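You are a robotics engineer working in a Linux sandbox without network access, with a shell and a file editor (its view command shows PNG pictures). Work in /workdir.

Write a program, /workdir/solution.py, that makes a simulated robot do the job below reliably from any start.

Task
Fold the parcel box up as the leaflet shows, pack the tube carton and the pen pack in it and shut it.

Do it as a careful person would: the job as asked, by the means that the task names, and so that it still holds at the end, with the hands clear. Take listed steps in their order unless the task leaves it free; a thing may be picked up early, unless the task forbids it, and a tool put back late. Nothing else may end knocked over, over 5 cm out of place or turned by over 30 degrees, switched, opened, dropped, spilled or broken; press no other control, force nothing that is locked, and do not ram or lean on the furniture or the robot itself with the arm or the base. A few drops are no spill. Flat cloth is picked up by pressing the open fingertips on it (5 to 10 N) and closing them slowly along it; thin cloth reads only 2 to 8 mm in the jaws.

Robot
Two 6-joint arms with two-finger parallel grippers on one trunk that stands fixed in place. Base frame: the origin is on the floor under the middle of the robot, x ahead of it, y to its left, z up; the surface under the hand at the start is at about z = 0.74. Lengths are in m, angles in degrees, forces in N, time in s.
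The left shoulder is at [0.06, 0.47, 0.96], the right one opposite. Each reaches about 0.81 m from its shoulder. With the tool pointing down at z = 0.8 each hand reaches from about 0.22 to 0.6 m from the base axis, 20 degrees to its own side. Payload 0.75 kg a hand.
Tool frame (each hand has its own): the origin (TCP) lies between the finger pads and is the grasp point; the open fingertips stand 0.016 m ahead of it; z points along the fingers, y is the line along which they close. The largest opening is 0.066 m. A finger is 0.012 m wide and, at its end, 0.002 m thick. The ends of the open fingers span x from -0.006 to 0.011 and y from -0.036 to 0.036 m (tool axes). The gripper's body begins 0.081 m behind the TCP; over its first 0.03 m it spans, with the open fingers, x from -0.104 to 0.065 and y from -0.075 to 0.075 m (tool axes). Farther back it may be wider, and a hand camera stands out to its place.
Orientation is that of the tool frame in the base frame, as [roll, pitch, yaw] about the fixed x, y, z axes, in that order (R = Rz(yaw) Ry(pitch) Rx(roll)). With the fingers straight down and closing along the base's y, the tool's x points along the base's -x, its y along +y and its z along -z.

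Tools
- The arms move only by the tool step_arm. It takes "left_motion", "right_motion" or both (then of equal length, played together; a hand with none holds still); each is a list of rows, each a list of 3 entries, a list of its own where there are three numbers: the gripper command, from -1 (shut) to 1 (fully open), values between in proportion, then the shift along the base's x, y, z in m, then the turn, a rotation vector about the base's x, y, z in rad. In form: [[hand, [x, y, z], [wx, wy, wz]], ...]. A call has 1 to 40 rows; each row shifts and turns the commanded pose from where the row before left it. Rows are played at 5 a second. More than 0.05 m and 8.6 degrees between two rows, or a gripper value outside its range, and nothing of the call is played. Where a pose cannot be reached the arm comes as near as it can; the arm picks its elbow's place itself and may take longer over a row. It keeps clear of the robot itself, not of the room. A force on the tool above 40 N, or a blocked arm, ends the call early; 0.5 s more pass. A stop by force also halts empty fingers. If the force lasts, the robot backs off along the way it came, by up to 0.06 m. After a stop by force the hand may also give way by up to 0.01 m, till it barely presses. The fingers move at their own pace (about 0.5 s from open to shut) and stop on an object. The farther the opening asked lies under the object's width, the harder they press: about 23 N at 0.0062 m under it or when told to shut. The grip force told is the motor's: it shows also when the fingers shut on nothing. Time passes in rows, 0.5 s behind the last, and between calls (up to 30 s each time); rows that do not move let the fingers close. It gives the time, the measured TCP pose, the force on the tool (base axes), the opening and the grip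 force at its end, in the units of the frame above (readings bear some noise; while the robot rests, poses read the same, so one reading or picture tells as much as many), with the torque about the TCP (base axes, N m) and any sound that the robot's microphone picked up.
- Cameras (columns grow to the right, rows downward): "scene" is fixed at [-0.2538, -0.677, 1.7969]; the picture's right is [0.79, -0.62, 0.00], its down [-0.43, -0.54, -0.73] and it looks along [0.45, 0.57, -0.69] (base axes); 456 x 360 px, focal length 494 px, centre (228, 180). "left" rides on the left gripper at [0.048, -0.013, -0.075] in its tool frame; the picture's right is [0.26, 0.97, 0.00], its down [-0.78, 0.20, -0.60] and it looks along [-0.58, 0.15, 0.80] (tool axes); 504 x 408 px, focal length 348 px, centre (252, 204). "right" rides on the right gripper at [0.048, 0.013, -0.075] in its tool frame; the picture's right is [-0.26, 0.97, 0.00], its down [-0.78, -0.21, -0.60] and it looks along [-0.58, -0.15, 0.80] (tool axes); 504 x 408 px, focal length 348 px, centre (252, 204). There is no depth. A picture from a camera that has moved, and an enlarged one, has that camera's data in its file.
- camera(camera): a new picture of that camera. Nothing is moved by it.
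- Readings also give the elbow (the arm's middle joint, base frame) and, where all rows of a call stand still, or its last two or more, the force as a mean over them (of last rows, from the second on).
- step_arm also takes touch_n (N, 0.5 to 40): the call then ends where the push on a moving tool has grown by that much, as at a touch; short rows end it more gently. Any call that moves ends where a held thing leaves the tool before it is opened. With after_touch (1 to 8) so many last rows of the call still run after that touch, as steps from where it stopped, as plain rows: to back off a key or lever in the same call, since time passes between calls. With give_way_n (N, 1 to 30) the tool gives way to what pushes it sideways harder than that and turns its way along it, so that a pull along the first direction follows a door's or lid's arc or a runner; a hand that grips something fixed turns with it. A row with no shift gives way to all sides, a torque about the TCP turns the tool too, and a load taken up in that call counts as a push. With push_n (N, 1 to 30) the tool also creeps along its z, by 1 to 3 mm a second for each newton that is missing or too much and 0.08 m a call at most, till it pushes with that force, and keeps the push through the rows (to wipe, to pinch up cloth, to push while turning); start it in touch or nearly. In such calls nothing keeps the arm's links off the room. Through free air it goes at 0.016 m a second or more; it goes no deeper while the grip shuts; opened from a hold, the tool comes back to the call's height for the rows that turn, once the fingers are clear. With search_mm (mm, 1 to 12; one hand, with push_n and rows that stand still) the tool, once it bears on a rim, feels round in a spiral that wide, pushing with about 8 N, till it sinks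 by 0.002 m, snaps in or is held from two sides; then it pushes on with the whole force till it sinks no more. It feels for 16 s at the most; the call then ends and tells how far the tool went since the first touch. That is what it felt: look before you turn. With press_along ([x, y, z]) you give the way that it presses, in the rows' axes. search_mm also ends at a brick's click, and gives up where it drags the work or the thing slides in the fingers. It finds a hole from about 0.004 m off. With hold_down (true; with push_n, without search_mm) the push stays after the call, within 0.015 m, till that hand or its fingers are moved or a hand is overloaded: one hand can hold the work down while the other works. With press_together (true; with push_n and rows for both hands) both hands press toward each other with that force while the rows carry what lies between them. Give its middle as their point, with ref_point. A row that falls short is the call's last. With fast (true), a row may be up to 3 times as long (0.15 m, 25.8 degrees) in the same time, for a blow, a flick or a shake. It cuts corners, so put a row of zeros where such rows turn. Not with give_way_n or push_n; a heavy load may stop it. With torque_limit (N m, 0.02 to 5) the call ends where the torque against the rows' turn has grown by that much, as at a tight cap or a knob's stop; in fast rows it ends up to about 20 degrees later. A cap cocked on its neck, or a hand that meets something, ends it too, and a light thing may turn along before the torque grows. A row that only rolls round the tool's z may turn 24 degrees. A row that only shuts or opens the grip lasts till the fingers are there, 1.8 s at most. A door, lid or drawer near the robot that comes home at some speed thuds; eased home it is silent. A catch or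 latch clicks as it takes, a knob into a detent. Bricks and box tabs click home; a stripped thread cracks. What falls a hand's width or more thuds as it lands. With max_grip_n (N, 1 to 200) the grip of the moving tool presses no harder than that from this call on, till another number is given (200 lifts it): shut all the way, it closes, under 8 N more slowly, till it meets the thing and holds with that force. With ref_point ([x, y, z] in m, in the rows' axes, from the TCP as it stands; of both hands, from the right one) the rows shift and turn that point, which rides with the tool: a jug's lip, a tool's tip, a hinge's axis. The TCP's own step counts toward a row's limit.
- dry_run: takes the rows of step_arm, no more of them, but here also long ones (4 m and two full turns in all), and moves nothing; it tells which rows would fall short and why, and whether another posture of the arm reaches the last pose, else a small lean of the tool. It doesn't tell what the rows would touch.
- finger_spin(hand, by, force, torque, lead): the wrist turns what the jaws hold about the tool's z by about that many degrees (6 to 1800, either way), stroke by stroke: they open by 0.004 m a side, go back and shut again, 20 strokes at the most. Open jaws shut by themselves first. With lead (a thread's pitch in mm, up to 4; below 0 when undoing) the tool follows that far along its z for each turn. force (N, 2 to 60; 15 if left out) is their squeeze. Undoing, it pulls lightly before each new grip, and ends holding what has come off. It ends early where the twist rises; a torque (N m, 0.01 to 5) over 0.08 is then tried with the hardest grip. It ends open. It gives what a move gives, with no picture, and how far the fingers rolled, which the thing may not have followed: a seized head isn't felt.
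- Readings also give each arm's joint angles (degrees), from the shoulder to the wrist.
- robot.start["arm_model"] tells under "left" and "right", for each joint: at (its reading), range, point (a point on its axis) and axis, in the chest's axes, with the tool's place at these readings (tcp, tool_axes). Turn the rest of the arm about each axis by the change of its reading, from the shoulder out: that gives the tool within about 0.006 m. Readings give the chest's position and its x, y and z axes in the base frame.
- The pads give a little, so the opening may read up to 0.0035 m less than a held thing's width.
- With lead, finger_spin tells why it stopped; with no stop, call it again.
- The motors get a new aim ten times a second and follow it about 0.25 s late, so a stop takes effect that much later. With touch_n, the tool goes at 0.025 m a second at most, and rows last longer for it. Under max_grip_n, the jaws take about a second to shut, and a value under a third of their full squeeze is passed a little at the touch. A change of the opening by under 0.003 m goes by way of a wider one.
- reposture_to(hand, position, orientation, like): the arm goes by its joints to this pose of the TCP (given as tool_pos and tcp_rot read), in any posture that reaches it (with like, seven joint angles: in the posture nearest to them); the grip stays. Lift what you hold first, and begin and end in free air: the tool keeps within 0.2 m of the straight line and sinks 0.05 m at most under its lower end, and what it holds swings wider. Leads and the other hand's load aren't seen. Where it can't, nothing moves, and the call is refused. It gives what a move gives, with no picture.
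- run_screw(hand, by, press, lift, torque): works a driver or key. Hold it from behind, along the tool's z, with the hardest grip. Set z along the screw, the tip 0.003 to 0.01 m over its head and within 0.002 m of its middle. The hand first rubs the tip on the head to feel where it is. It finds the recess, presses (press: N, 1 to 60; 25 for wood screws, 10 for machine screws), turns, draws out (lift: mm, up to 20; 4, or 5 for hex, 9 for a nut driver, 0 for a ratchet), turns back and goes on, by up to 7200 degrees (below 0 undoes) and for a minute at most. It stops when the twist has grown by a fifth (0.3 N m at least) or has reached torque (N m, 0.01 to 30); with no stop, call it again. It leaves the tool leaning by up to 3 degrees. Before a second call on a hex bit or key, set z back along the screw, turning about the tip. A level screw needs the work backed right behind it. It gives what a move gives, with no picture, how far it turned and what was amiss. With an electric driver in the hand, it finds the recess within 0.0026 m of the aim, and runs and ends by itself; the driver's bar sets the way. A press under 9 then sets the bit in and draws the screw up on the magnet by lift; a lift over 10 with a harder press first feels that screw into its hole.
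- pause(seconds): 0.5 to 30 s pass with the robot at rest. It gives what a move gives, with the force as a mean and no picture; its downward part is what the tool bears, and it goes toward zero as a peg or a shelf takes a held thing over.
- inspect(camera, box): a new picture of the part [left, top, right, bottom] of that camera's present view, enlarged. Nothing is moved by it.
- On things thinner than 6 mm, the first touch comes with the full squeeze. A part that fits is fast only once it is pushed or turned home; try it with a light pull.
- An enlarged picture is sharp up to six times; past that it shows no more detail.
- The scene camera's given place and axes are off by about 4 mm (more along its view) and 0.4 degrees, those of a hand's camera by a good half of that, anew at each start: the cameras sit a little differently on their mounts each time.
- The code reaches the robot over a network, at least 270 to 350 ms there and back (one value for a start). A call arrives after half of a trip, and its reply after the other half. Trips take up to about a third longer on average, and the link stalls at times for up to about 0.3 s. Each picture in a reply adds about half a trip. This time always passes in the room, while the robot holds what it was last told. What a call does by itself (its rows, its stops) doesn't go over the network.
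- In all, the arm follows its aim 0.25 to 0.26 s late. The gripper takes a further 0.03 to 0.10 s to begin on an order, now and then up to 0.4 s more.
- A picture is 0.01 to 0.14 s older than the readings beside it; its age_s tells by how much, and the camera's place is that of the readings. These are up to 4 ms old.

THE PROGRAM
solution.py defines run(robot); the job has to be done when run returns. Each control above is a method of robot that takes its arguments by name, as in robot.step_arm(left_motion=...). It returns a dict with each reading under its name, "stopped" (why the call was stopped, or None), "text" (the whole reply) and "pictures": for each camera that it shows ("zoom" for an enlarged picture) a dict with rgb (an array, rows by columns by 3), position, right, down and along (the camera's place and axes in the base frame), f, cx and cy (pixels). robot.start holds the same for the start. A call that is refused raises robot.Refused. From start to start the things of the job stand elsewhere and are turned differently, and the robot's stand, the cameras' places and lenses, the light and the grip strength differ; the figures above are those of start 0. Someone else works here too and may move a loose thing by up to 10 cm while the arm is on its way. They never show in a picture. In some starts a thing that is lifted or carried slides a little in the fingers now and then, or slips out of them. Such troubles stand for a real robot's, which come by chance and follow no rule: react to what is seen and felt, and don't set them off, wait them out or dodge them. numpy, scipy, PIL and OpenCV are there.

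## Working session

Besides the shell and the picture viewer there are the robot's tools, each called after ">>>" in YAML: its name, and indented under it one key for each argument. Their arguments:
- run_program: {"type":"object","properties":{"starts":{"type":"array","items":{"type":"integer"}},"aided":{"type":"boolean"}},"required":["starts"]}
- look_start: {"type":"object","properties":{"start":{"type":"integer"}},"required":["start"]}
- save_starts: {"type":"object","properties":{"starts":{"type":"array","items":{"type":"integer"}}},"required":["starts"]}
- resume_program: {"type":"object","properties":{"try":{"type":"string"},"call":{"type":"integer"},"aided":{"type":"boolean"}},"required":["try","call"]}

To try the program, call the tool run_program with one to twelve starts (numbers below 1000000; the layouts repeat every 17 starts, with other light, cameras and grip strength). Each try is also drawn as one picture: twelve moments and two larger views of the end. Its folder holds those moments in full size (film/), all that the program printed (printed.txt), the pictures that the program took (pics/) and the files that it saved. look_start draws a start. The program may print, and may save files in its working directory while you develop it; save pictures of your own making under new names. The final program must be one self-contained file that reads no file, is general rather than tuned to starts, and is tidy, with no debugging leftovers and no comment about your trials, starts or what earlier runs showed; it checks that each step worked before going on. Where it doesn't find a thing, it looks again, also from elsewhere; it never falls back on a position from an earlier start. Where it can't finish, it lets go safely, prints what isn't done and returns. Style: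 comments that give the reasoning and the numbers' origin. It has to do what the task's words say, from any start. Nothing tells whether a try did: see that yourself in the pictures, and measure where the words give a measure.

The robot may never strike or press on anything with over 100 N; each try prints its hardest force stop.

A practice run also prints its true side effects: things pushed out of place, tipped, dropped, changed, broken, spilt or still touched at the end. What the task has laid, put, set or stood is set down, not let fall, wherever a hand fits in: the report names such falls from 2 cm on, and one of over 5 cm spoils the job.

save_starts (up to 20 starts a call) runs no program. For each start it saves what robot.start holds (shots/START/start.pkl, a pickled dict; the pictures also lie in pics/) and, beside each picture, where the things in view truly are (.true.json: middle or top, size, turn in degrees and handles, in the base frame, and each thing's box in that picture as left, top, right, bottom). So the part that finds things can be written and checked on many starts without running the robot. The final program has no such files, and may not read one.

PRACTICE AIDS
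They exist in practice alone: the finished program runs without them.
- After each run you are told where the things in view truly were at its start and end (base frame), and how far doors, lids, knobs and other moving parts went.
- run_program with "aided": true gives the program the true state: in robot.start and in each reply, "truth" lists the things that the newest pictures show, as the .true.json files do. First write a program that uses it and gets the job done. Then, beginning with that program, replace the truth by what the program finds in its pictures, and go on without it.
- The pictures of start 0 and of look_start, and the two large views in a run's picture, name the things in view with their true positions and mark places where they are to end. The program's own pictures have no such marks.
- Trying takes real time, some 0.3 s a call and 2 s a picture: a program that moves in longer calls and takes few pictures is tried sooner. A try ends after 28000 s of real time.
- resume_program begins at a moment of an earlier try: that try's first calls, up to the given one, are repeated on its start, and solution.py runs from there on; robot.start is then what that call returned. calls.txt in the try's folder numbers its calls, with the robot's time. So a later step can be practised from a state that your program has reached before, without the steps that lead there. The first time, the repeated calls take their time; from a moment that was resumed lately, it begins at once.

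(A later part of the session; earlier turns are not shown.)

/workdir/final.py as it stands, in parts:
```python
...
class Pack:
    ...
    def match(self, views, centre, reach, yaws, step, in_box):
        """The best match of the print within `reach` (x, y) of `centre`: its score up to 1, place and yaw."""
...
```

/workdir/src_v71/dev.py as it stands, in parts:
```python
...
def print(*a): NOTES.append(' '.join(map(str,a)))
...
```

```bash
cd /workdir; for d in runs/072_* runs/073_*; do echo $d; grep -E "^[0-9]+ (flat|105|  insisted|shut|115|156|151) " $d/notes.txt | sed -E 's/FW=.*NBE=[0-9]+//' | cut -c1-230 | head -20; done | head -150
```

```text
runs/072_start1020
379 flat  NW=18 @0.417,0.151,89 l [ -44.3 -201.2    3.6] F[-0.4  1.1 30.5] w0.1 r [-132.8 -227.6   29.9] F[ 0.2 -0.8 -3.7] w65.9
380 105  NW=109 @0.417,0.151,89 l [ -44.2 -201.3    3.8] F[ 2.6  7.6 27.6] w0.1 r [ -93.3 -231.7   41.3] F[-8.5 -1.4  0.2] w45.0
386   insisted [ -91.2 -230.7   44.3] [-0.   0.  -2.3]  NW=103 @0.417,0.151,89 l [ -44.3 -201.3    3.7] F[ 3.5  8.8 28.8] w0.1 r [ -97.1 -230.8   40.6] F[-1.4 -3.2  5.1] w44.1
387 shut  NW=63 @0.417,0.151,89 l [ -44.3 -201.5    3.7] F[ 2.2  8.2 29.7] w0.1 r [-140.5 -243.4    7.7] F[-1.3 -0.7  1.7] w0.0
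388 115  NW=116 @0.417,0.151,89 l [ -44.3 -201.5    3.7] F[ 4.6  6.8 29.5] w0.1 r [ -87.9 -244.5   25. ] F[-6.1 -0.8  2. ] w0.0
392   insisted [ -86.2 -243.    27.5] [ 1.3  0.  -3.4]  NW=111 @0.417,0.151,89 l [ -44.2 -201.6    3.7] F[ 3.4  7.5 29.2] w0.1 r [ -91.4 -244.9   23.6] F[-1.3 -1.9  3.3] w0.0
393 156  NW=156 @0.417,0.151,89 l [ -44.2 -201.7    3.6] F[ 3.6  7.1 29.3] w0.1 r [ -80.4 -241.4   10.5] F[-4.6 -0.8  7.4] w0.0
394   insisted [ -67.5 -243.    17. ] [ 2.8  0.  -6.4]  NW=158 @0.417,0.151,89 l [ -44.2 -201.7    3.6] F[ 3.1  6.7 28.9] w0.1 r [ -78.5 -242.1   10.5] F[-3.7  0.5  5. ] w0.0
417 flat  NW=94 @0.367,0.159,-269 l [  24.5 -205.5    3.9] F[ 1.   0.1 23.1] w0.1 r [ 112.5 -227.1   29.1] F[-2.2 -1.5 -1.4] w66.2
418 105  NW=94 @0.367,0.159,-269 l [  24.7 -205.2    3.8] F[-8.9  6.2 24.2] w0.1 r [  79.5 -234.2   36.6] F[ 9.5 -0.4 -0.4] w44.0
419   insisted [  91.2 -230.7   44.3] [-8.7 -0.  -2.3]  NW=94 @0.367,0.159,-269 l [  24.7 -205.3    3.8] F[-8.6  7.8 23.8] w0.1 r [  79.4 -234.2   36.6] F[ 7.9 -1.7 -0.7] w44.3
420 shut  NW=94 @0.367,0.159,-269 l [  24.8 -205.3    3.9] F[-8.   6.7 24.9] w0.1 r [ 121.5 -244.     7.9] F[-3.4 -0.1  1.1] w0.0
421 115  NW=94 @0.367,0.159,-269 l [  24.9 -205.4    3.8] F[-7.4  4.7 23.8] w0.1 r [  61.  -236.6   20. ] F[4.9 1.2 1.9] w0.0
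424   insisted [  86.2 -243.    27.5] [ 0.   0.  -3.4]  NW=94 @0.367,0.159,-269 l [  25.  -205.5    3.9] F[-7.1  5.4 25.1] w0.1 r [  74.4 -248.7   20.3] F[ 2.2  0.7 -0.9] w0.0
425 156  NW=94 @0.367,0.159,-269 l [  25.  -205.5    3.9] F[-6.9  5.2 23.5] w0.1 r [  48.8 -242.5    9.7] F[1.2 0.5 3.9] w0.0
427   insisted [  67.5 -243.    17. ] [ 0.   0.  -6.4]  NW=94 @0.367,0.159,-269 l [  25.1 -205.6    3.8] F[-7.3  3.5 23.2] w0.1 r [  49.  -242.7    8.7] F[-0.3  2.6  5.2] w0.0
439 flat  NW=94 @0.369,0.161,90 l [ -11.4 -205.4    4. ] F[-1.3 -1.1 21.6] w0.1 r [ -11.6 -281.5   32.2] F[-2.  -1.2 -1.6] w65.9
runs/072_start1032
382 flat  NW=16 @0.408,0.161,90 l [ -35.  -207.7   -0.4] F[-0.3  0.6 20.6] w0.0 r [-125.1 -236.4   31.4] F[-1.9 -2.3 -3. ] w65.8
383 105  NW=106 @0.413,0.163,90 l [ -36.4 -207.7   -0.9] F[ 5.1  5.6 24.3] w0.0 r [ -87.  -243.2   44.5] F[-6.7 -2.6  2.6] w45.0
387   insisted [ -91.2 -230.7   44.3] [ 0.  -0.  -2.3]  NW=111 @0.413,0.163,90 l [ -36.5 -207.7   -0.9] F[ 7.1  6.1 23.9] w0.0 r [ -85.8 -242.5   42.7] F[-0.6 -4.4  5.9] w44.7
388 shut  NW=64 @0.413,0.163,90 l [ -36.5 -207.8   -0.9] F[ 6.7  5.5 23. ] w0.0 r [-133.2 -250.7    9.5] F[-1.3 -1.9  1.1] w0.2
389 115  NW=116 @0.412,0.163,90 l [ -35.6 -207.8   -0.9] F[ 7.5  4.  23. ] w0.0 r [ -80.7 -254.1   27.3] F[-5.  -0.4  2.6] w0.2
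394   insisted [ -86.2 -243.    27.5] [ 0.  -0.  -3.4]  NW=109 @0.412,0.163,90 l [ -35.6 -207.9   -0.9] F[ 5.9  5.  23.3] w0.0 r [ -86.3 -252.2   25.8] F[-1.2 -1.4  4.1] w0.2
395 156  NW=153 @0.412,0.163,90 l [ -35.6 -208.    -0.9] F[ 7.7  5.  22.2] w0.0 r [ -73.6 -251.1   12. ] F[-4.9 -0.3  6.1] w0.2
397   insisted [ -67.5 -243.    17. ] [ 4.1  0.  -6.4]  NW=161 @0.412,0.163,90 l [ -35.7 -208.    -0.9] F[ 7.1  5.2 22.4] w0.0 r [ -67.  -255.5   11.6] F[-3.3 -1.8  4. ] w0.2
420 flat  NW=96 @0.361,0.165,-269 l [  33.3 -208.3   -0.4] F[-1.2  4.1 23.4] w0.0 r [ 122.1 -235.    27.9] F[-1.7 -1.7 -2. ] w66.0
421 105  NW=96 @0.361,0.165,-269 l [  33.3 -208.4   -0.2] F[-6.2  5.1 24.2] w0.0 r [  87.9 -240.9   36.5] F[ 9.7 -0.3 -1.1] w44.7
422   insisted [  91.2 -230.7   44.3] [-8.7 -0.  -2.3]  NW=96 @0.361,0.165,-269 l [  33.3 -208.5   -0.2] F[-6.7  5.7 25.5] w0.0 r [  87.7 -240.8   36.5] F[ 9.8  0.1 -2.1] w44.8
423 shut  NW=96 @0.361,0.165,-269 l [  33.4 -208.6   -0.3] F[-6.3  4.8 23.5] w0.0 r [ 131.4 -248.5   10.3] F[-0.8 -0.1  1. ] w0.1
424 115  NW=96 @0.361,0.165,-269 l [  33.5 -208.7   -0.3] F[-5.3  4.2 23.5] w0.0 r [  71.  -243.6   21. ] F[5.3 0.9 1.7] w0.1
427   insisted [  86.2 -243.    27.5] [-0.9 -0.  -3.4]  NW=96 @0.361,0.165,-269 l [  33.5 -208.7   -0.3] F[-6.3  4.8 24.6] w0.0 r [  81.8 -254.    21.5] F[ 2.8  0.2 -0.5] w0.1
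428 156  NW=96 @0.361,0.165,-269 l [  33.5 -208.7   -0.3] F[-5.9  4.2 22.3] w0.0 r [  58.  -249.6    9.7] F[1.9 0.2 2.8] w0.1
431   insisted [  67.5 -243.    17. ] [ 0.   0.  -6.4]  NW=96 @0.361,0.165,-269 l [  33.6 -208.8   -0.3] F[-4.3  3.2 23.3] w0.0 r [  57.4 -250.3    8.1] F[-1.6  0.7  3.8] w0.1
443 flat  NW=96 @0.362,0.167,-270 l [  -2.3 -209.9   -0.5] F[-0.1  3.2 22.8] w0.0 r [  -0.5 -290.3   32.2] F[-1.6 -2.  -1.3] w65.8
runs/072_start1033
336 flat  NW=17 @0.403,0.162,90 l [ -30.8 -203.7    2.5] F[-0.3  1.1 23.8] w0.0 r [-123.6 -230.3   29.6] F[-0.8 -1.7 -2.7] w65.9
337 105  NW=112 @0.403,0.162,90 l [ -30.6 -203.5    2.4] F[ 4.1  8.2 26.5] w0.0 r [ -82.4 -234.8   45.1] F[-6.3  0.3  2.9] w44.6
342   insisted [ -91.2 -230.7   44.3] [ 0.1  0.  -2.3]  NW=109 @0.403,0.162,90 l [ -30.6 -203.6    2.3] F[ 3.4  9.7 27.1] w0.0 r [ -86.  -233.2   43.9] F[-1.9 -3.   4.8] w44.5
343 shut  NW=65 @0.403,0.161,90 l [ -30.7 -202.7    2.4] F[ 3.   8.6 27.9] w0.0 r [-130.2 -244.6    9.6] F[-0.9 -1.2  1.8] w0.0
344 115  NW=119 @0.402,0.161,90 l [ -29.7 -202.8    2.3] F[ 3.8  6.3 27. ] w0.0 r [ -76.6 -247.9   27. ] F[-5.1 -1.8  3. ] w0.0
348   insisted [ -86.2 -243.    27.5] [ 1.4  0.  -3.4]  NW=114 @0.402,0.161,90 l [ -29.7 -202.9    2.3] F[ 3.8  7.7 27.5] w0.0 r [ -80.7 -247.4   26.2] F[-1.1 -1.   3.1] w0.0
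349 156  NW=152 @0.402,0.161,90 l [ -29.7 -203.     2.3] F[ 2.8  7.8 26.7] w0.0 r [ -70.8 -245.3   12.8] F[-4.  -0.4  5.5] w0.0
351   insisted [ -67.5 -243.    17. ] [ 4.9  0.  -6.4]  NW=160 @0.402,0.161,90 l [ -29.7 -203.     2.3] F[ 2.8  8.1 27.4] w0.0 r [ -61.7 -250.5   13.4] F[-2.4 -1.2  4.6] w0.0
372 flat  NW=94 @0.359,0.163,-268 l [  39.1 -203.4    2.5] F[-2.2  5.8 25.6] w0.2 r [ 123.9 -230.8   28. ] F[-1.2 -1.7 -3.5] w65.9
373 105  NW=94 @0.359,0.163,-268 l [  39.1 -203.5    2.4] F[-8.4  7.1 25.6] w0.2 r [  92.1 -237.5   36.7] F[ 8.9 -2.4  0.9] w44.6
374   insisted [  91.2 -230.7   44.3] [-8.7 -0.2 -2.3]  NW=94 @0.359,0.163,-268 l [  39.1 -203.5    2.4] F[-8.4  7.4 26.4] w0.2 r [  91.4 -237.3   36.6] F[ 9.2 -2.9 -0.3] w44.6
375 shut  NW=94 @0.359,0.163,-268 l [  39.3 -203.6    2.3] F[-8.1  7.1 25.5] w0.2 r [ 132.  -245.8    7.5] F[-3.1 -1.5  2. ] w0.0
376 115  NW=94 @0.359,0.163,-268 l [  39.3 -203.7    2.3] F[-6.9  5.  25.4] w0.2 r [  73.9 -239.5   20. ] F[4.7 1.  1.5] w0.0
379   insisted [  86.2 -243.    27.5] [ 0.  -0.  -3.4]  NW=94 @0.359,0.163,-268 l [  39.4 -203.8    2.3] F[-8.1  6.6 25.6] w0.2 r [  86.6 -250.6   20.6] F[ 2.5  0.8 -0.2] w0.0
380 156  NW=94 @0.359,0.163,-268 l [  39.4 -203.8    2.3] F[-7.1  5.2 25.3] w0.2 r [  61.  -242.9   10.9] F[2.5 0.6 2.1] w0.0
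382   insisted [  67.5 -243.    17. ] [-0.1 -0.  -6.4]  NW=94 @0.359,0.163,-268 l [  39.5 -203.9    2.3] F[-6.7  5.4 25.4] w0.2 r [  60.6 -243.8    9.7] F[-0.2  2.1  2.1] w0.0
394 flat  NW=94 @0.359,0.165,-269 l [   6.7 -205.6    2.6] F[ 2.1 -1.5 23.4] w0.0 r [   4.5 -286.4   32.3] F[-1.2 -1.2 -2.9] w65.9
runs/072_start1034
344 flat  NW=21 @0.410,0.156,89 l [ -33.5 -200.     5.9] F[-0.5  2.1 25.2] w0.2 r [-123.  -227.1   29.1] F[-0.9 -1.6 -4.1] w66.1
345 105  NW=117 @0.410,0.156,89 l [ -33.1 -200.4    6.1] F[ 1.7 10.3 29.9] w0.2 r [ -80.3 -230.    44.6] F[-5.4 -0.9  2.4] w45.0
350   insisted [ -91.2 -230.7   44.3] [-0.  -0.  -2.3]  NW=110 @0.410,0.156,89 l [ -33.1 -200.5    6.1] F[ 1.5 11.4 32.8] w0.2 r [ -86.  -229.1   43.2] F[-0.1 -2.1  4.1] w45.1
351 shut  NW=67 @0.410,0.156,89 l [ -33.1 -200.7    6.1] F[ 1.7 10.5 31.1] w0.2 r [-129.2 -240.9   10.5] F[-0.6 -0.8  1.5] w0.1
352 115  NW=119 @0.410,0.155,89 l [ -33.1 -199.8    6.2] F[ 2.2 10.2 30.9] w0.2 r [ -76.4 -243.4   27.2] F[-4.2 -1.   2.2] w0.1
356   insisted [ -86.2 -243.    27.5] [ 0.5  0.  -3.4]  NW=114 @0.410,0.155,89 l [ -33.1 -199.9    6.2] F[ 2.1 10.3 31.2] w0.2 r [ -81.1 -241.7   26.5] F[-0.9 -1.4  3.1] w0.1
357 156  NW=154 @0.410,0.155,89 l [ -33.1 -200.     6.2] F[ 2.7 10.1 30.3] w0.2 r [ -70.  -240.6   11.9] F[-4.3 -1.4  5.7] w0.1
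359   insisted [ -67.5 -243.    17. ] [ 4.2  0.  -6.4]  NW=161 @0.409,0.155,89 l [ -32.1 -200.1    6.2] F[ 1.6  9.3 30.9] w0.2 r [ -62.7 -245.1   11.7] F[-2.2 -0.8  3.6] w0.1
381 flat  NW=96 @0.366,0.155,-269 l [  34.4 -197.2    5.2] F[-1.8  2.3 28. ] w0.0 r [ 119.5 -223.7   28. ] F[-2.  -2.7 -2.2] w65.9
382 105  NW=96 @0.365,0.155,-269 l [  35.7 -197.     4.9] F[-9.4  8.8 27.8] w0.0 r [  86.5 -227.4   37.3] F[ 9.  -0.6 -1.1] w45.4
383   insisted [  91.2 -230.7   44.3] [-8.7 -0.1 -2.3]  NW=96 @0.366,0.155,-269 l [  34.7 -197.     4.8] F[-10.6   9.9  29.1] w0.0 r [  85.4 -227.2   37.3] F[ 7.5 -2.1 -0.4] w45.5
384 shut  NW=96 @0.366,0.155,-269 l [  34.9 -197.1    4.8] F[-9.7  9.6 29.3] w0.0 r [ 126.9 -236.6    7.5] F[-3.5 -0.6  1.1] w0.0
385 115  NW=96 @0.366,0.155,-269 l [  34.9 -197.2    4.8] F[-9.1  9.2 30.3] w0.0 r [  66.3 -228.3   20.9] F[4.9 1.7 0.9] w0.0
388   insisted [  86.2 -243.    27.5] [ 0.  -0.  -3.4]  NW=96 @0.366,0.155,-269 l [  35.2 -197.4    4.9] F[-9.2  9.  30.6] w0.0 r [  80.  -240.9   21.8] F[0.6 0.3 0.1] w0.0
389 156  NW=96 @0.366,0.155,-269 l [  35.3 -197.5    4.9] F[-8.9  7.6 28.6] w0.0 r [  53.5 -235.6   10.2] F[2.2 0.4 3.4] w0.0
391   insisted [  67.5 -243.    17. ] [ 0.  -0.  -6.4]  NW=96 @0.366,0.155,-269 l [  35.3 -197.6    4.9] F[-8.3  8.1 28.7] w0.0 r [  52.9 -237.     8.6] F[-2.4  0.6  3. ] w0.0
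401 flat  NW=96 @0.367,0.155,90 l [   3.3 -202.2    5.6] F[-2.4  3.7 25.7] w0.1 r [   1.6 -278.4   31.6] F[-1.8 -1.7 -0.8] w66.1
runs/072_start1035
365 flat  NW=21 @0.403,-0.157,-89 r [ -31.5 -200.6    4. ] F[-3.1  4.4 27. ] w0.0 l [-119.7 -225.5   29.2] F[-0.8 -1.6 -4.2] w66.3
366 105  NW=113 @0.405,-0.158,-89 r [ -32.1 -201.     4.1] F[ 1.1 13.1 30.7] w0.0 l [ -82.3 -230.7   40. ] F[-8.  -2.4  0.3] w45.1
371   insisted [ -91.2 -230.7   44.3] [ 0.  -0.  -2.3]  NW=113 @0.405,-0.158,-89 r [ -32.1 -201.1    4. ] F[ 0.7 13.5 31.9] w0.0 l [ -83.9 -229.7   39.3] F[-1.6 -4.2  4. ] w44.5
372 shut  NW=68 @0.405,-0.158,-89 r [ -32.1 -201.3    4.1] F[ 1.6 12.6 31.7] w0.0 l [-126.8 -240.9    8. ] F[-1.5 -1.1  2.1] w0.0
373 115  NW=122 @0.405,-0.157,-89 r [ -32.1 -200.4    4. ] F[ 1.4 11.8 30.8] w0.0 l [ -74.4 -241.2   24.7] F[-5.2 -1.7  3.1] w0.0
377   insisted [ -86.2 -243.    27.5] [ 0.1  0.  -3.4]  NW=112 @0.404,-0.157,-89 r [ -31.1 -200.6    3.9] F[ 1.8 12.6 31.9] w0.0 l [ -81.1 -240.5   23. ] F[-1.2 -2.7  3.1] w0.0
378 156  NW=157 @0.404,-0.157,-89 r [ -31.1 -200.7    3.9] F[ 1.7 11.6 30.6] w0.0 l [ -65.1 -239.2   12. ] F[-4.7 -1.1  5.5] w0.0
379   insisted [ -67.5 -243.    17. ] [ 2.8  0.  -6.4]  NW=160 @0.404,-0.157,-89 r [ -31.1 -200.8    3.9] F[ 0.7 11.8 31.4] w0.0 l [ -62.2 -241.1   12. ] F[-2.3 -0.   5.1] w0.0
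400 flat  NW=94 @0.356,-0.159,-90 r [  40.  -198.6    3.8] F[-2.6  5.5 25.8] w0.1 l [ 127.3 -227.9   28.5] F[-1.8 -1.6 -1.7] w65.9
401 105  NW=94 @0.356,-0.159,-90 r [  40.1 -198.6    3.6] F[-9.4  8.3 26.5] w0.1 l [  93.7 -235.4   37.4] F[ 8. -3.  1.] w44.9
402   insisted [  91.2 -230.7   44.3] [-8.7 -0.  -2.3]  NW=94 @0.356,-0.159,-90 r [  40.1 -198.6    3.6] F[-9.   8.8 27. ] w0.1 l [  93.4 -235.4   37.4] F[ 7.7 -2.7  0.1] w44.9
403 shut  NW=94 @0.356,-0.159,-90 r [  40.3 -198.7    3.6] F[-8.7  8.4 27.5] w0.1 l [ 134.9 -242.     8.4] F[-3.3 -1.7  1.6] w0.0
404 115  NW=94 @0.356,-0.159,-90 r [  40.3 -198.8    3.6] F[-8.5  8.1 27.4] w0.1 l [  74.3 -235.5   20.3] F[4.7 0.6 1.5] w0.0
407   insisted [  86.2 -243.    27.5] [-0.  -0.  -3.4]  NW=94 @0.356,-0.159,-90 r [  40.4 -198.9    3.6] F[-8.4  8.3 27.5] w0.1 l [  88.5 -247.3   21.5] F[ 3.2  1.2 -0.6] w0.0
408 156  NW=94 @0.356,-0.159,-90 r [  40.4 -198.9    3.5] F[-8.1  7.  27. ] w0.1 l [  62.1 -241.1    8.5] F[2.3 0.9 3.8] w0.0
410   insisted [  67.5 -243.    17. ] [ 0.   0.  -6.4]  NW=94 @0.356,-0.159,-90 r [  40.4 -199.4    3.5] F[-7.8  5.9 26.1] w0.1 l [  62.1 -241.1    8.2] F[0.2 0.2 6.6] w0.0
421 flat  NW=94 @0.356,-0.161,-89 r [   6.9 -203.2    4. ] F[-0.8  2.1 25.9] w0.0 l [   7.5 -282.8   31.1] F[-1.  -1.  -1.8] w65.7
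runs/072_start1036
324 flat  NW=22 @0.407,-0.160,-89 r [ -34.9 -202.4    2. ] F[-2.4  5.3 27.7] w0.1 l [-125.6 -229.2   29.9] F[-0.1 -1.8 -4.3] w66.2
325 105  NW=114 @0.409,-0.161,-88 r [ -32.4 -203.2    1.8] F[ 1.  10.6 28.1] w0.1 l [ -83.4 -236.1   40.1] F[-7.4 -2.3  1.3] w44.4
330   insisted [ -91.2 -230.7   44.3] [ 0.   0.  -2.3]  NW=114 @0.409,-0.161,-88 r [ -32.3 -203.3    1.8] F[ 2.4 11.2 29.5] w0.1 l [ -84.3 -235.    39.9] F[-1.5 -5.3  4.8] w44.2
331 shut  NW=68 @0.409,-0.160,-88 r [ -32.5 -202.4    1.8] F[ 0.8 10.4 29.2] w0.1 l [-129.3 -245.3    7.6] F[-0.5 -1.   1. ] w0.3
332 115  NW=120 @0.408,-0.160,-89 r [ -35.  -201.9    1.8] F[ 3.9  8.8 28.8] w0.1 l [ -81.  -245.5   24.1] F[-4.2  0.1  2.6] w0.3
337   insisted [ -86.2 -243.    27.5] [ 0.5  0.  -3.4]  NW=114 @0.408,-0.160,-89 r [ -35.  -202.1    1.8] F[ 2.7  9.7 29.2] w0.1 l [ -85.5 -244.2   23.1] F[-1.  -2.5  2.4] w0.3
338 156  NW=158 @0.408,-0.160,-89 r [ -35.  -202.1    1.8] F[ 3.   8.2 28.7] w0.1 l [ -73.2 -243.2   10.3] F[-4.1 -1.9  5.9] w0.3
342   insisted [ -67.5 -243.    17. ] [ 1.9  0.  -6.4]  NW=164 @0.408,-0.160,-89 r [ -35.1 -202.2    1.8] F[ 2.2  8.7 29.2] w0.1 l [ -66.9 -245.7   10.2] F[-0.8  0.3  3. ] w0.3
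363 flat  NW=97 @0.360,-0.160,-90 r [  38.8 -204.     2.1] F[-2.5  3.6 24.8] w0.0 l [ 127.3 -230.5   28.3] F[-1.  -1.1 -3.6] w66.1
364 105  NW=97 @0.360,-0.160,-91 r [  35.4 -204.8    2.1] F[-8.8  6.2 22.8] w0.0 l [  89.9 -237.    40.5] F[ 7.5 -3.   1.3] w44.2
365   insisted [  91.2 -230.7   44.3] [-8.7  0.  -2.3]  NW=97 @0.360,-0.160,-91 r [  35.3 -204.9    2.1] F[-8.4  6.8 24.1] w0.0 l [  89.5 -237.    40.4] F[ 7.5 -3.3  1.3] w44.5
366 shut  NW=97 @0.360,-0.160,-91 r [  35.5 -204.9    2.1] F[-7.9  5.1 23.6] w0.0 l [ 130.7 -246.6    8.9] F[-3.  -0.9  1.2] w0.0
367 115  NW=97 @0.360,-0.160,-90 r [  39.  -204.3    2.1] F[-7.9  5.3 23.4] w0.0 l [  78.6 -239.9   21.4] F[5.1 1.1 2.4] w0.0
370   insisted [  86.2 -243.    27.5] [-0.9  0.  -3.4]  NW=97 @0.360,-0.160,-90 r [  39.1 -204.4    2.1] F[-7.7  6.7 24.7] w0.0 l [  86.9 -249.4   21.3] F[1.4 0.2 0.1] w0.0
371 156  NW=97 @0.360,-0.160,-90 r [  39.1 -204.4    2.1] F[-8.2  6.  24.1] w0.0 l [  64.5 -243.8   11.1] F[1.9 1.1 3.9] w0.0
374   insisted [  67.5 -243.    17. ] [ 0.  -0.  -6.4]  NW=97 @0.360,-0.160,-90 r [  39.2 -204.5    2.1] F[-7.9  5.5 23.7] w0.0 l [  63.9 -244.8    8.7] F[-1.7  0.5  3.8] w0.0
386 flat  NW=97 @0.361,-0.161,-90 r [  -0.2 -205.6    2.4] F[-0.3  0.6 26.4] w0.4 l [  -0.  -285.1   31.6] F[-2.  -1.6 -1.3] w66.0
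runs/072_start1037
394 flat  NW=18 @0.414,0.155,89 l [ -43.5 -203.3    3.5] F[ 0.5  0.3 24.4] w0.0 r [-132.1 -229.3   30.1] F[-1.2 -1.8 -2.8] w66.0
395 105  NW=112 @0.414,0.155,89 l [ -43.4 -203.9    3.5] F[ 5.9  3.3 30.3] w0.0 r [ -90.9 -232.2   44.3] F[-5.4  0.7  1.8] w44.8
399   insisted [ -91.2 -230.7   44.3] [ 0.5 -0.  -2.3]  NW=100 @0.414,0.155,89 l [ -43.5 -203.9    3.6] F[ 7.1  3.9 28.9] w0.0 r [ -99.  -232.2   42.2] F[-1.8 -2.3  2.4] w44.5
400 shut  NW=63 @0.414,0.155,89 l [ -43.7 -203.8    3.7] F[ 5.3  2.  22.6] w0.0 r [-138.7 -244.8    9.5] F[-0.8 -1.5  0.9] w0.0
401 115  NW=117 @0.413,0.155,89 l [ -42.6 -203.8    3.6] F[ 5.   4.8 26.2] w0.0 r [ -86.  -246.6   26.2] F[-4.6 -1.1  2.3] w0.0
405   insisted [ -86.2 -243.    27.5] [ 0.   0.  -3.4]  NW=110 @0.413,0.155,89 l [ -42.7 -203.9    3.5] F[ 5.   4.3 26.7] w0.0 r [ -92.1 -244.4   24.9] F[-1.1 -0.6  4.4] w0.0
406 156  NW=154 @0.413,0.155,89 l [ -42.7 -204.     3.5] F[ 5.1  3.4 26.2] w0.0 r [ -78.6 -244.1   12.2] F[-4.3 -0.9  5.7] w0.0
407   insisted [ -67.5 -243.    17. ] [ 2.8 -0.  -6.4]  NW=155 @0.413,0.155,89 l [ -42.7 -203.9    3.6] F[ 4.7  3.7 26.8] w0.0 r [ -77.7 -244.4   12.3] F[-3.8 -0.6  5.8] w0.0
429 flat  NW=92 @0.370,0.156,-269 l [  24.8 -201.     3.5] F[ 0.8 -0.7 25.2] w0.0 r [ 111.2 -225.4   28.9] F[-1.4 -2.2 -1. ] w66.1
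430 105  NW=92 @0.370,0.156,-269 l [  25.  -200.9    3.4] F[-6.9  4.  27.8] w0.0 r [  79.4 -232.5   35.6] F[11.9  0.7 -1.8] w44.5
431   insisted [  91.2 -230.7   44.3] [-8.7 -0.1 -2.3]  NW=92 @0.370,0.156,-269 l [  25.  -200.9    3.4] F[-7.1  4.8 26.9] w0.0 r [  79.1 -232.4   35.7] F[11.5  0.2 -3. ] w44.5
432 shut  NW=92 @0.370,0.156,-269 l [  25.2 -200.9    3.3] F[-5.5  4.6 27.8] w0.0 r [ 119.9 -240.5    7.4] F[-3.6 -2.1  1. ] w0.0
433 115  NW=92 @0.370,0.156,-269 l [  25.2 -201.     3.4] F[-5.9  4.4 27.8] w0.0 r [  57.1 -232.4   19.7] F[3.7 1.6 1.3] w0.0
436   insisted [  86.2 -243.    27.5] [ 0.   0.  -3.4]  NW=92 @0.370,0.156,-269 l [  25.2 -201.1    3.4] F[-5.8  3.8 26.6] w0.0 r [  73.5 -244.5   21.4] F[1.8 1.2 0.6] w0.0
437 156  NW=92 @0.371,0.156,-269 l [  24.3 -201.1    3.4] F[-6.1  2.4 26.7] w0.0 r [  46.1 -238.7    9.5] F[1.3 1.4 3.1] w0.0
439   insisted [  67.5 -243.    17. ] [ 0.   0.  -6.4]  NW=92 @0.371,0.156,-269 l [  24.3 -201.1    3.4] F[-5.3  3.1 26.4] w0.0 r [  45.9 -239.3    8.9] F[-0.8  2.   3.7] w0.0
450 flat  NW=92 @0.371,0.157,-270 l [  -9.9 -206.     3.4] F[-0.1  0.2 26.6] w0.0 r [  -7.9 -280.7   31.7] F[-1.3 -2.2 -1.4] w66.1
runs/072_start1041
343 flat  NW=20 @0.408,0.155,89 l [ -32.2 -202.3    4.2] F[-1.2  3.8 28.9] w0.0 r [-118.3 -230.1   29.9] F[ 0.  -0.8 -3.2] w65.8
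344 105  NW=116 @0.409,0.155,89 l [ -32.5 -202.1    4.2] F[-0.2 11.7 29.4] w0.0 r [ -79.3 -234.5   42.2] F[-7.  -1.9  1.5] w44.9
349   insisted [ -91.2 -230.7   44.3] [ 0.   0.  -2.3]  NW=114 @0.409,0.155,89 l [ -32.5 -202.3    4.1] F[ 1.4 11.3 31.1] w0.0 r [ -81.5 -233.    41.6] F[-1.  -4.1  3.9] w44.9
350 shut  NW=68 @0.409,0.155,89 l [ -32.5 -202.4    4.2] F[ 1.4 11.6 31.8] w0.0 r [-125.4 -245.3    8.9] F[-1.7 -1.9  2.1] w0.0
351 115  NW=121 @0.409,0.155,89 l [ -32.5 -202.5    4.1] F[ 3.4 11.2 30.7] w0.0 r [ -73.9 -247.3   26. ] F[-5.4 -3.   2.1] w0.0
355   insisted [ -86.2 -243.    27.5] [-0.  -0.  -3.4]  NW=115 @0.408,0.155,89 l [ -31.6 -202.6    4.1] F[ 2.1  9.8 31.3] w0.0 r [ -78.  -245.7   25.5] F[-0.1 -1.1  3.8] w0.0
356 156  NW=160 @0.408,0.155,89 l [ -31.6 -202.6    4. ] F[ 2.8 10.4 31.1] w0.0 r [ -64.5 -244.8   11.6] F[-3.9 -0.8  5.7] w0.0
357   insisted [ -67.5 -243.    17. ] [ 2.8  0.  -6.4]  NW=160 @0.408,0.155,89 l [ -31.6 -202.7    4. ] F[ 2.9  9.8 30.6] w0.0 r [ -63.6 -245.    11.5] F[-3.3  0.   4.6] w0.0
377 flat  NW=96 @0.358,0.159,-269 l [  36.4 -201.6    4.2] F[-0.3  2.2 26.7] w0.2 r [ 125.9 -228.5   28.3] F[-2.1 -2.1 -0.9] w65.9
378 105  NW=96 @0.358,0.159,-269 l [  36.6 -201.9    3.9] F[-6.9  6.  29. ] w0.2 r [  92.  -234.5   36.2] F[ 9.9 -1.1  0.1] w44.7
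379   insisted [  91.2 -230.7   44.3] [-8.7 -0.1 -2.3]  NW=96 @0.358,0.159,-269 l [  36.6 -201.9    4. ] F[-7.6  6.7 30. ] w0.2 r [  91.8 -234.4   36.3] F[ 7.5 -2.2 -0.9] w45.0
380 shut  NW=96 @0.358,0.159,-269 l [  36.7 -202.     3.9] F[-7.   5.7 27.7] w0.2 r [ 133.  -242.5    7.6] F[-3.  -1.1  1.8] w0.0
381 115  NW=96 @0.358,0.159,-269 l [  36.7 -202.     3.9] F[-8.3  5.5 27.9] w0.2 r [  73.4 -234.9   20.2] F[5.5 1.5 0.7] w0.0
384   insisted [  86.2 -243.    27.5] [-0.  -0.  -3.4]  NW=96 @0.358,0.159,-269 l [  36.8 -202.1    3.9] F[-7.9  6.8 27.9] w0.2 r [  85.7 -246.4   19.7] F[ 3.2  0.6 -0.3] w0.0
385 156  NW=96 @0.358,0.159,-269 l [  36.8 -202.2    3.9] F[-7.4  5.5 27.5] w0.2 r [  61.4 -240.3   10. ] F[2.7 1.3 2.9] w0.0
387   insisted [  67.5 -243.    17. ] [-0.  -0.  -6.4]  NW=96 @0.358,0.159,-269 l [  36.9 -202.2    3.9] F[-8.3  4.9 27.5] w0.2 r [  60.2 -241.2    8.6] F[0.2 0.9 1.6] w0.0
398 flat  NW=96 @0.359,0.159,-270 l [   5.2 -204.5    4.4] F[-0.5  1.2 25.8] w0.0 r [   3.3 -282.1   32.6] F[-0.3 -1.2 -2.6] w65.9
runs/072_start1046
365 flat  NW=22 @0.410,0.156,88 l [ -38.6 -203.6    0.9] F[ 1.2  0.6 22.9] w0.1 r [-126.1 -230.8   30.7] F[-0.2 -1.  -3.5] w66.0
366 105  NW=117 @0.410,0.156,88 l [ -38.5 -204.     0.7] F[ 5.4  3.9 23.6] w0.1 r [ -82.2 -234.3   45.3] F[-5.8  1.1  3.4] w44.1
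370   insisted [ -91.2 -230.7   44.3] [ 0.   0.  -2.3]  NW=105 @0.410,0.156,88 l [ -38.6 -204.     0.7] F[ 5.   4.4 23.2] w0.1 r [ -90.9 -234.4   43.1] F[-0.7 -1.7  4.7] w44.3
371 shut  NW=66 @0.410,0.156,88 l [ -38.7 -204.1    0.7] F[ 5.4  4.1 23.5] w0.1 r [-131.7 -247.1    8.8] F[-1.1 -1.5  1.5] w0.1
372 115  NW=119 @0.410,0.156,88 l [ -38.7 -204.1    0.7] F[ 7.3  3.5 24. ] w0.1 r [ -80.  -248.7   26.6] F[-5.3 -1.3  2.7] w0.1
```

```bash
cd /workdir; cat > dev/f1.py <<'E'
import re,sys,glob,collections
import numpy as np
D=collections.defaultdict(list)
for run in sys.argv[1].split(','):
  for d in sorted(glob.glob(f'/workdir/runs/{int(run):03d}_start*')):
    step=''
    try: L=open(d+'/notes.txt')
    except: continue
    for l in L:
        if l.startswith('=='):
            step=l.split(' ',3)[3].split(':')[0]; continue
        m=re.match(r'(\d+) +([a-zA-Z0-9]+(?: [a-z0-9]+)*)',l)
        if not m: continue
        for k,(h,f) in enumerate(re.findall(r' ([lr]) \[[^\]]*\] F\[([^\]]*)\]',l)):
            F=np.array(f.split(),float)
            D[(m[2][:22],k)].append((np.linalg.norm(F),d.split('start')[1]))
for k,v in D.items():
    a=np.array([x[0] for x in v])
    if a.max()>float(sys.argv[2]): print(k,len(a),'med %.0f'%np.median(a),'p90 %.0f'%np.percentile(a,90),'max %.0f'%a.max(),max(v)[1])
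E
python3 dev/f1.py 70,72,73 26; sed -n 282,332p src/fold.py
```

```text
('carried tube carton', 0) 59 med 3 p90 8 max 27 46
('prised', 1) 72 med 26 p90 28 max 31 1041
('pulled', 1) 72 med 23 p90 26 max 27 1071
('insisted', 0) 283 med 28 p90 33 max 40 1069
('insisted', 1) 283 med 6 p90 24 max 28 1033
('88', 0) 37 med 14 p90 22 max 26 48
('drawn', 0) 93 med 25 p90 31 max 34 40
('seated', 0) 72 med 21 p90 23 max 26 1069
('flat', 0) 110 med 26 p90 29 max 33 1069
('105', 0) 75 med 29 p90 33 max 37 1047
('105', 1) 75 med 9 p90 12 max 38 46
('shut', 0) 70 med 29 p90 33 max 37 1044
('115', 0) 70 med 28 p90 33 max 36 1044
('156', 0) 59 med 29 p90 33 max 35 1044
('151', 0) 11 med 27 p90 28 max 29 1047
('TROUBLE the near wing ', 0) 1 med 28 p90 28 max 28 1047
('TROUBLE the near wing ', 1) 1 med 36 p90 36 max 36 1047

        def claw(front, roll, lean, radius, squeeze=0.0):
            """The inner finger on the inner wall, the outer one behind the front wall."""
            (point, down), across = hooked(front, roll, radius), box.along(0, cos(lean), -sin(lean))
            normal = box.normal("front", front)
            width = ((box.arc("front", front, 0, 0) - point) @ normal) / (across @ normal)
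            push = np.interp(roll, [52, 100], [0, 6]) * down + np.interp(roll, [52, 100, 180], [4, 1, 8]) * normal
            # Jaws that opened again on the way up would let the inner finger slide off the wall's end.
            opening = 0.04 if lean > 30 else width - squeeze
            return Way(point + width * across, box.hand(0, lean), opening, push, finger=out)

        self.hold(holder, 0, -15)
        if box.angle["front"] < 12:
            self.lift_hook()
            rig.move({arm: Way(box.at(0, 185, 75))}, 0.01)
        else:
            rig.travel({arm: Way(box.at(0, 185, 75), box.hand(0, 20), 0.032)}, 0.1, within=0.003)
        # A wall that has been rolled before stands higher: the same path then meets it later.
        box.angle["front"] = 18
        rig.move({arm: [Way(box.at(0, 175, 60), box.hand(0, 55), 0.05, finger=-out),
                        Way(box.arc("top", HOOK, 36, 0, 14), finger=-out)]}, 0.01)
        rig.settle(arm)
        rig.move({arm: [Way(point, finger=-out, push=force * down)
                        for front, roll, force in ((20, 58, 0), (32, 78, 4), (45, 100, 7))
                        for point, down in [hooked(front, roll)]]}, 0.004)
        self.tell("hooked", arm, holder)
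        # The hook is eased while the wall rises, to clear the ears' tips, and the
        # wall waits at 84 degrees till the hook lies over them.
        path = ((47, 100, 56, 28), (59, 85, 56, 28), (72, 72, 56, 27), (84, 66, 51, 25),
                (84, 81, 37, 28), (85, 96, 22, 30), (89, 96, 17, 30), (90, 110, 8, 31))
        for way in path:
            rig.move({arm: claw(*way)}, 0.003)
        self.tell("88/112", arm)
        if arm.force[2] > 23:
            # Sliding past the ears takes up to 21 N. The bend that the wall keeps helps the next try.
            rig.move({arm: [claw(*way) for way in path[-2:1:-1]]}, 0.006)
            raise Trouble("the inner wall sits on the ears")
        rig.move({holder: [Way(push=NO_PUSH), Way(box.at(0, -10, 14)), Way(box.at(0, -80, 70))]}, 0.015)
        # From 160 degrees on the tabs scrape over the base. The jaws force them over it from
        # as low as they can, where they have the longest lever.
        for way in ((90, 125, 4, 33, 0.001), (90, 140, 2, 36, 0.002), (90, 152, 2, 37, 0.003), (90, 160, 2, 37, 0.004)):
            rig.move({arm: claw(*way)}, 0.003)
        rig.move({arm: [claw(90, 180, 2, 34, 0.004), Way(opening=0, push=NO_PUSH, rows=1), Way(rows=5)]}, 0.003)
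        self.tell("pinched", arm)
        if arm.width > 0.012:
            # Rocking the hand lets the inner finger's friction lift the wall off the base.
            rig.move({arm: [Way(R=box.hand(0, lean), rows=5) for lean in (12, -3, 12, 2)]})
            self.tell("rocked", arm)
        if arm.width > 0.012:
            raise Trouble("the inner wall is stuck")
        box.angle.update(front=90, top=85, inner=95)
```

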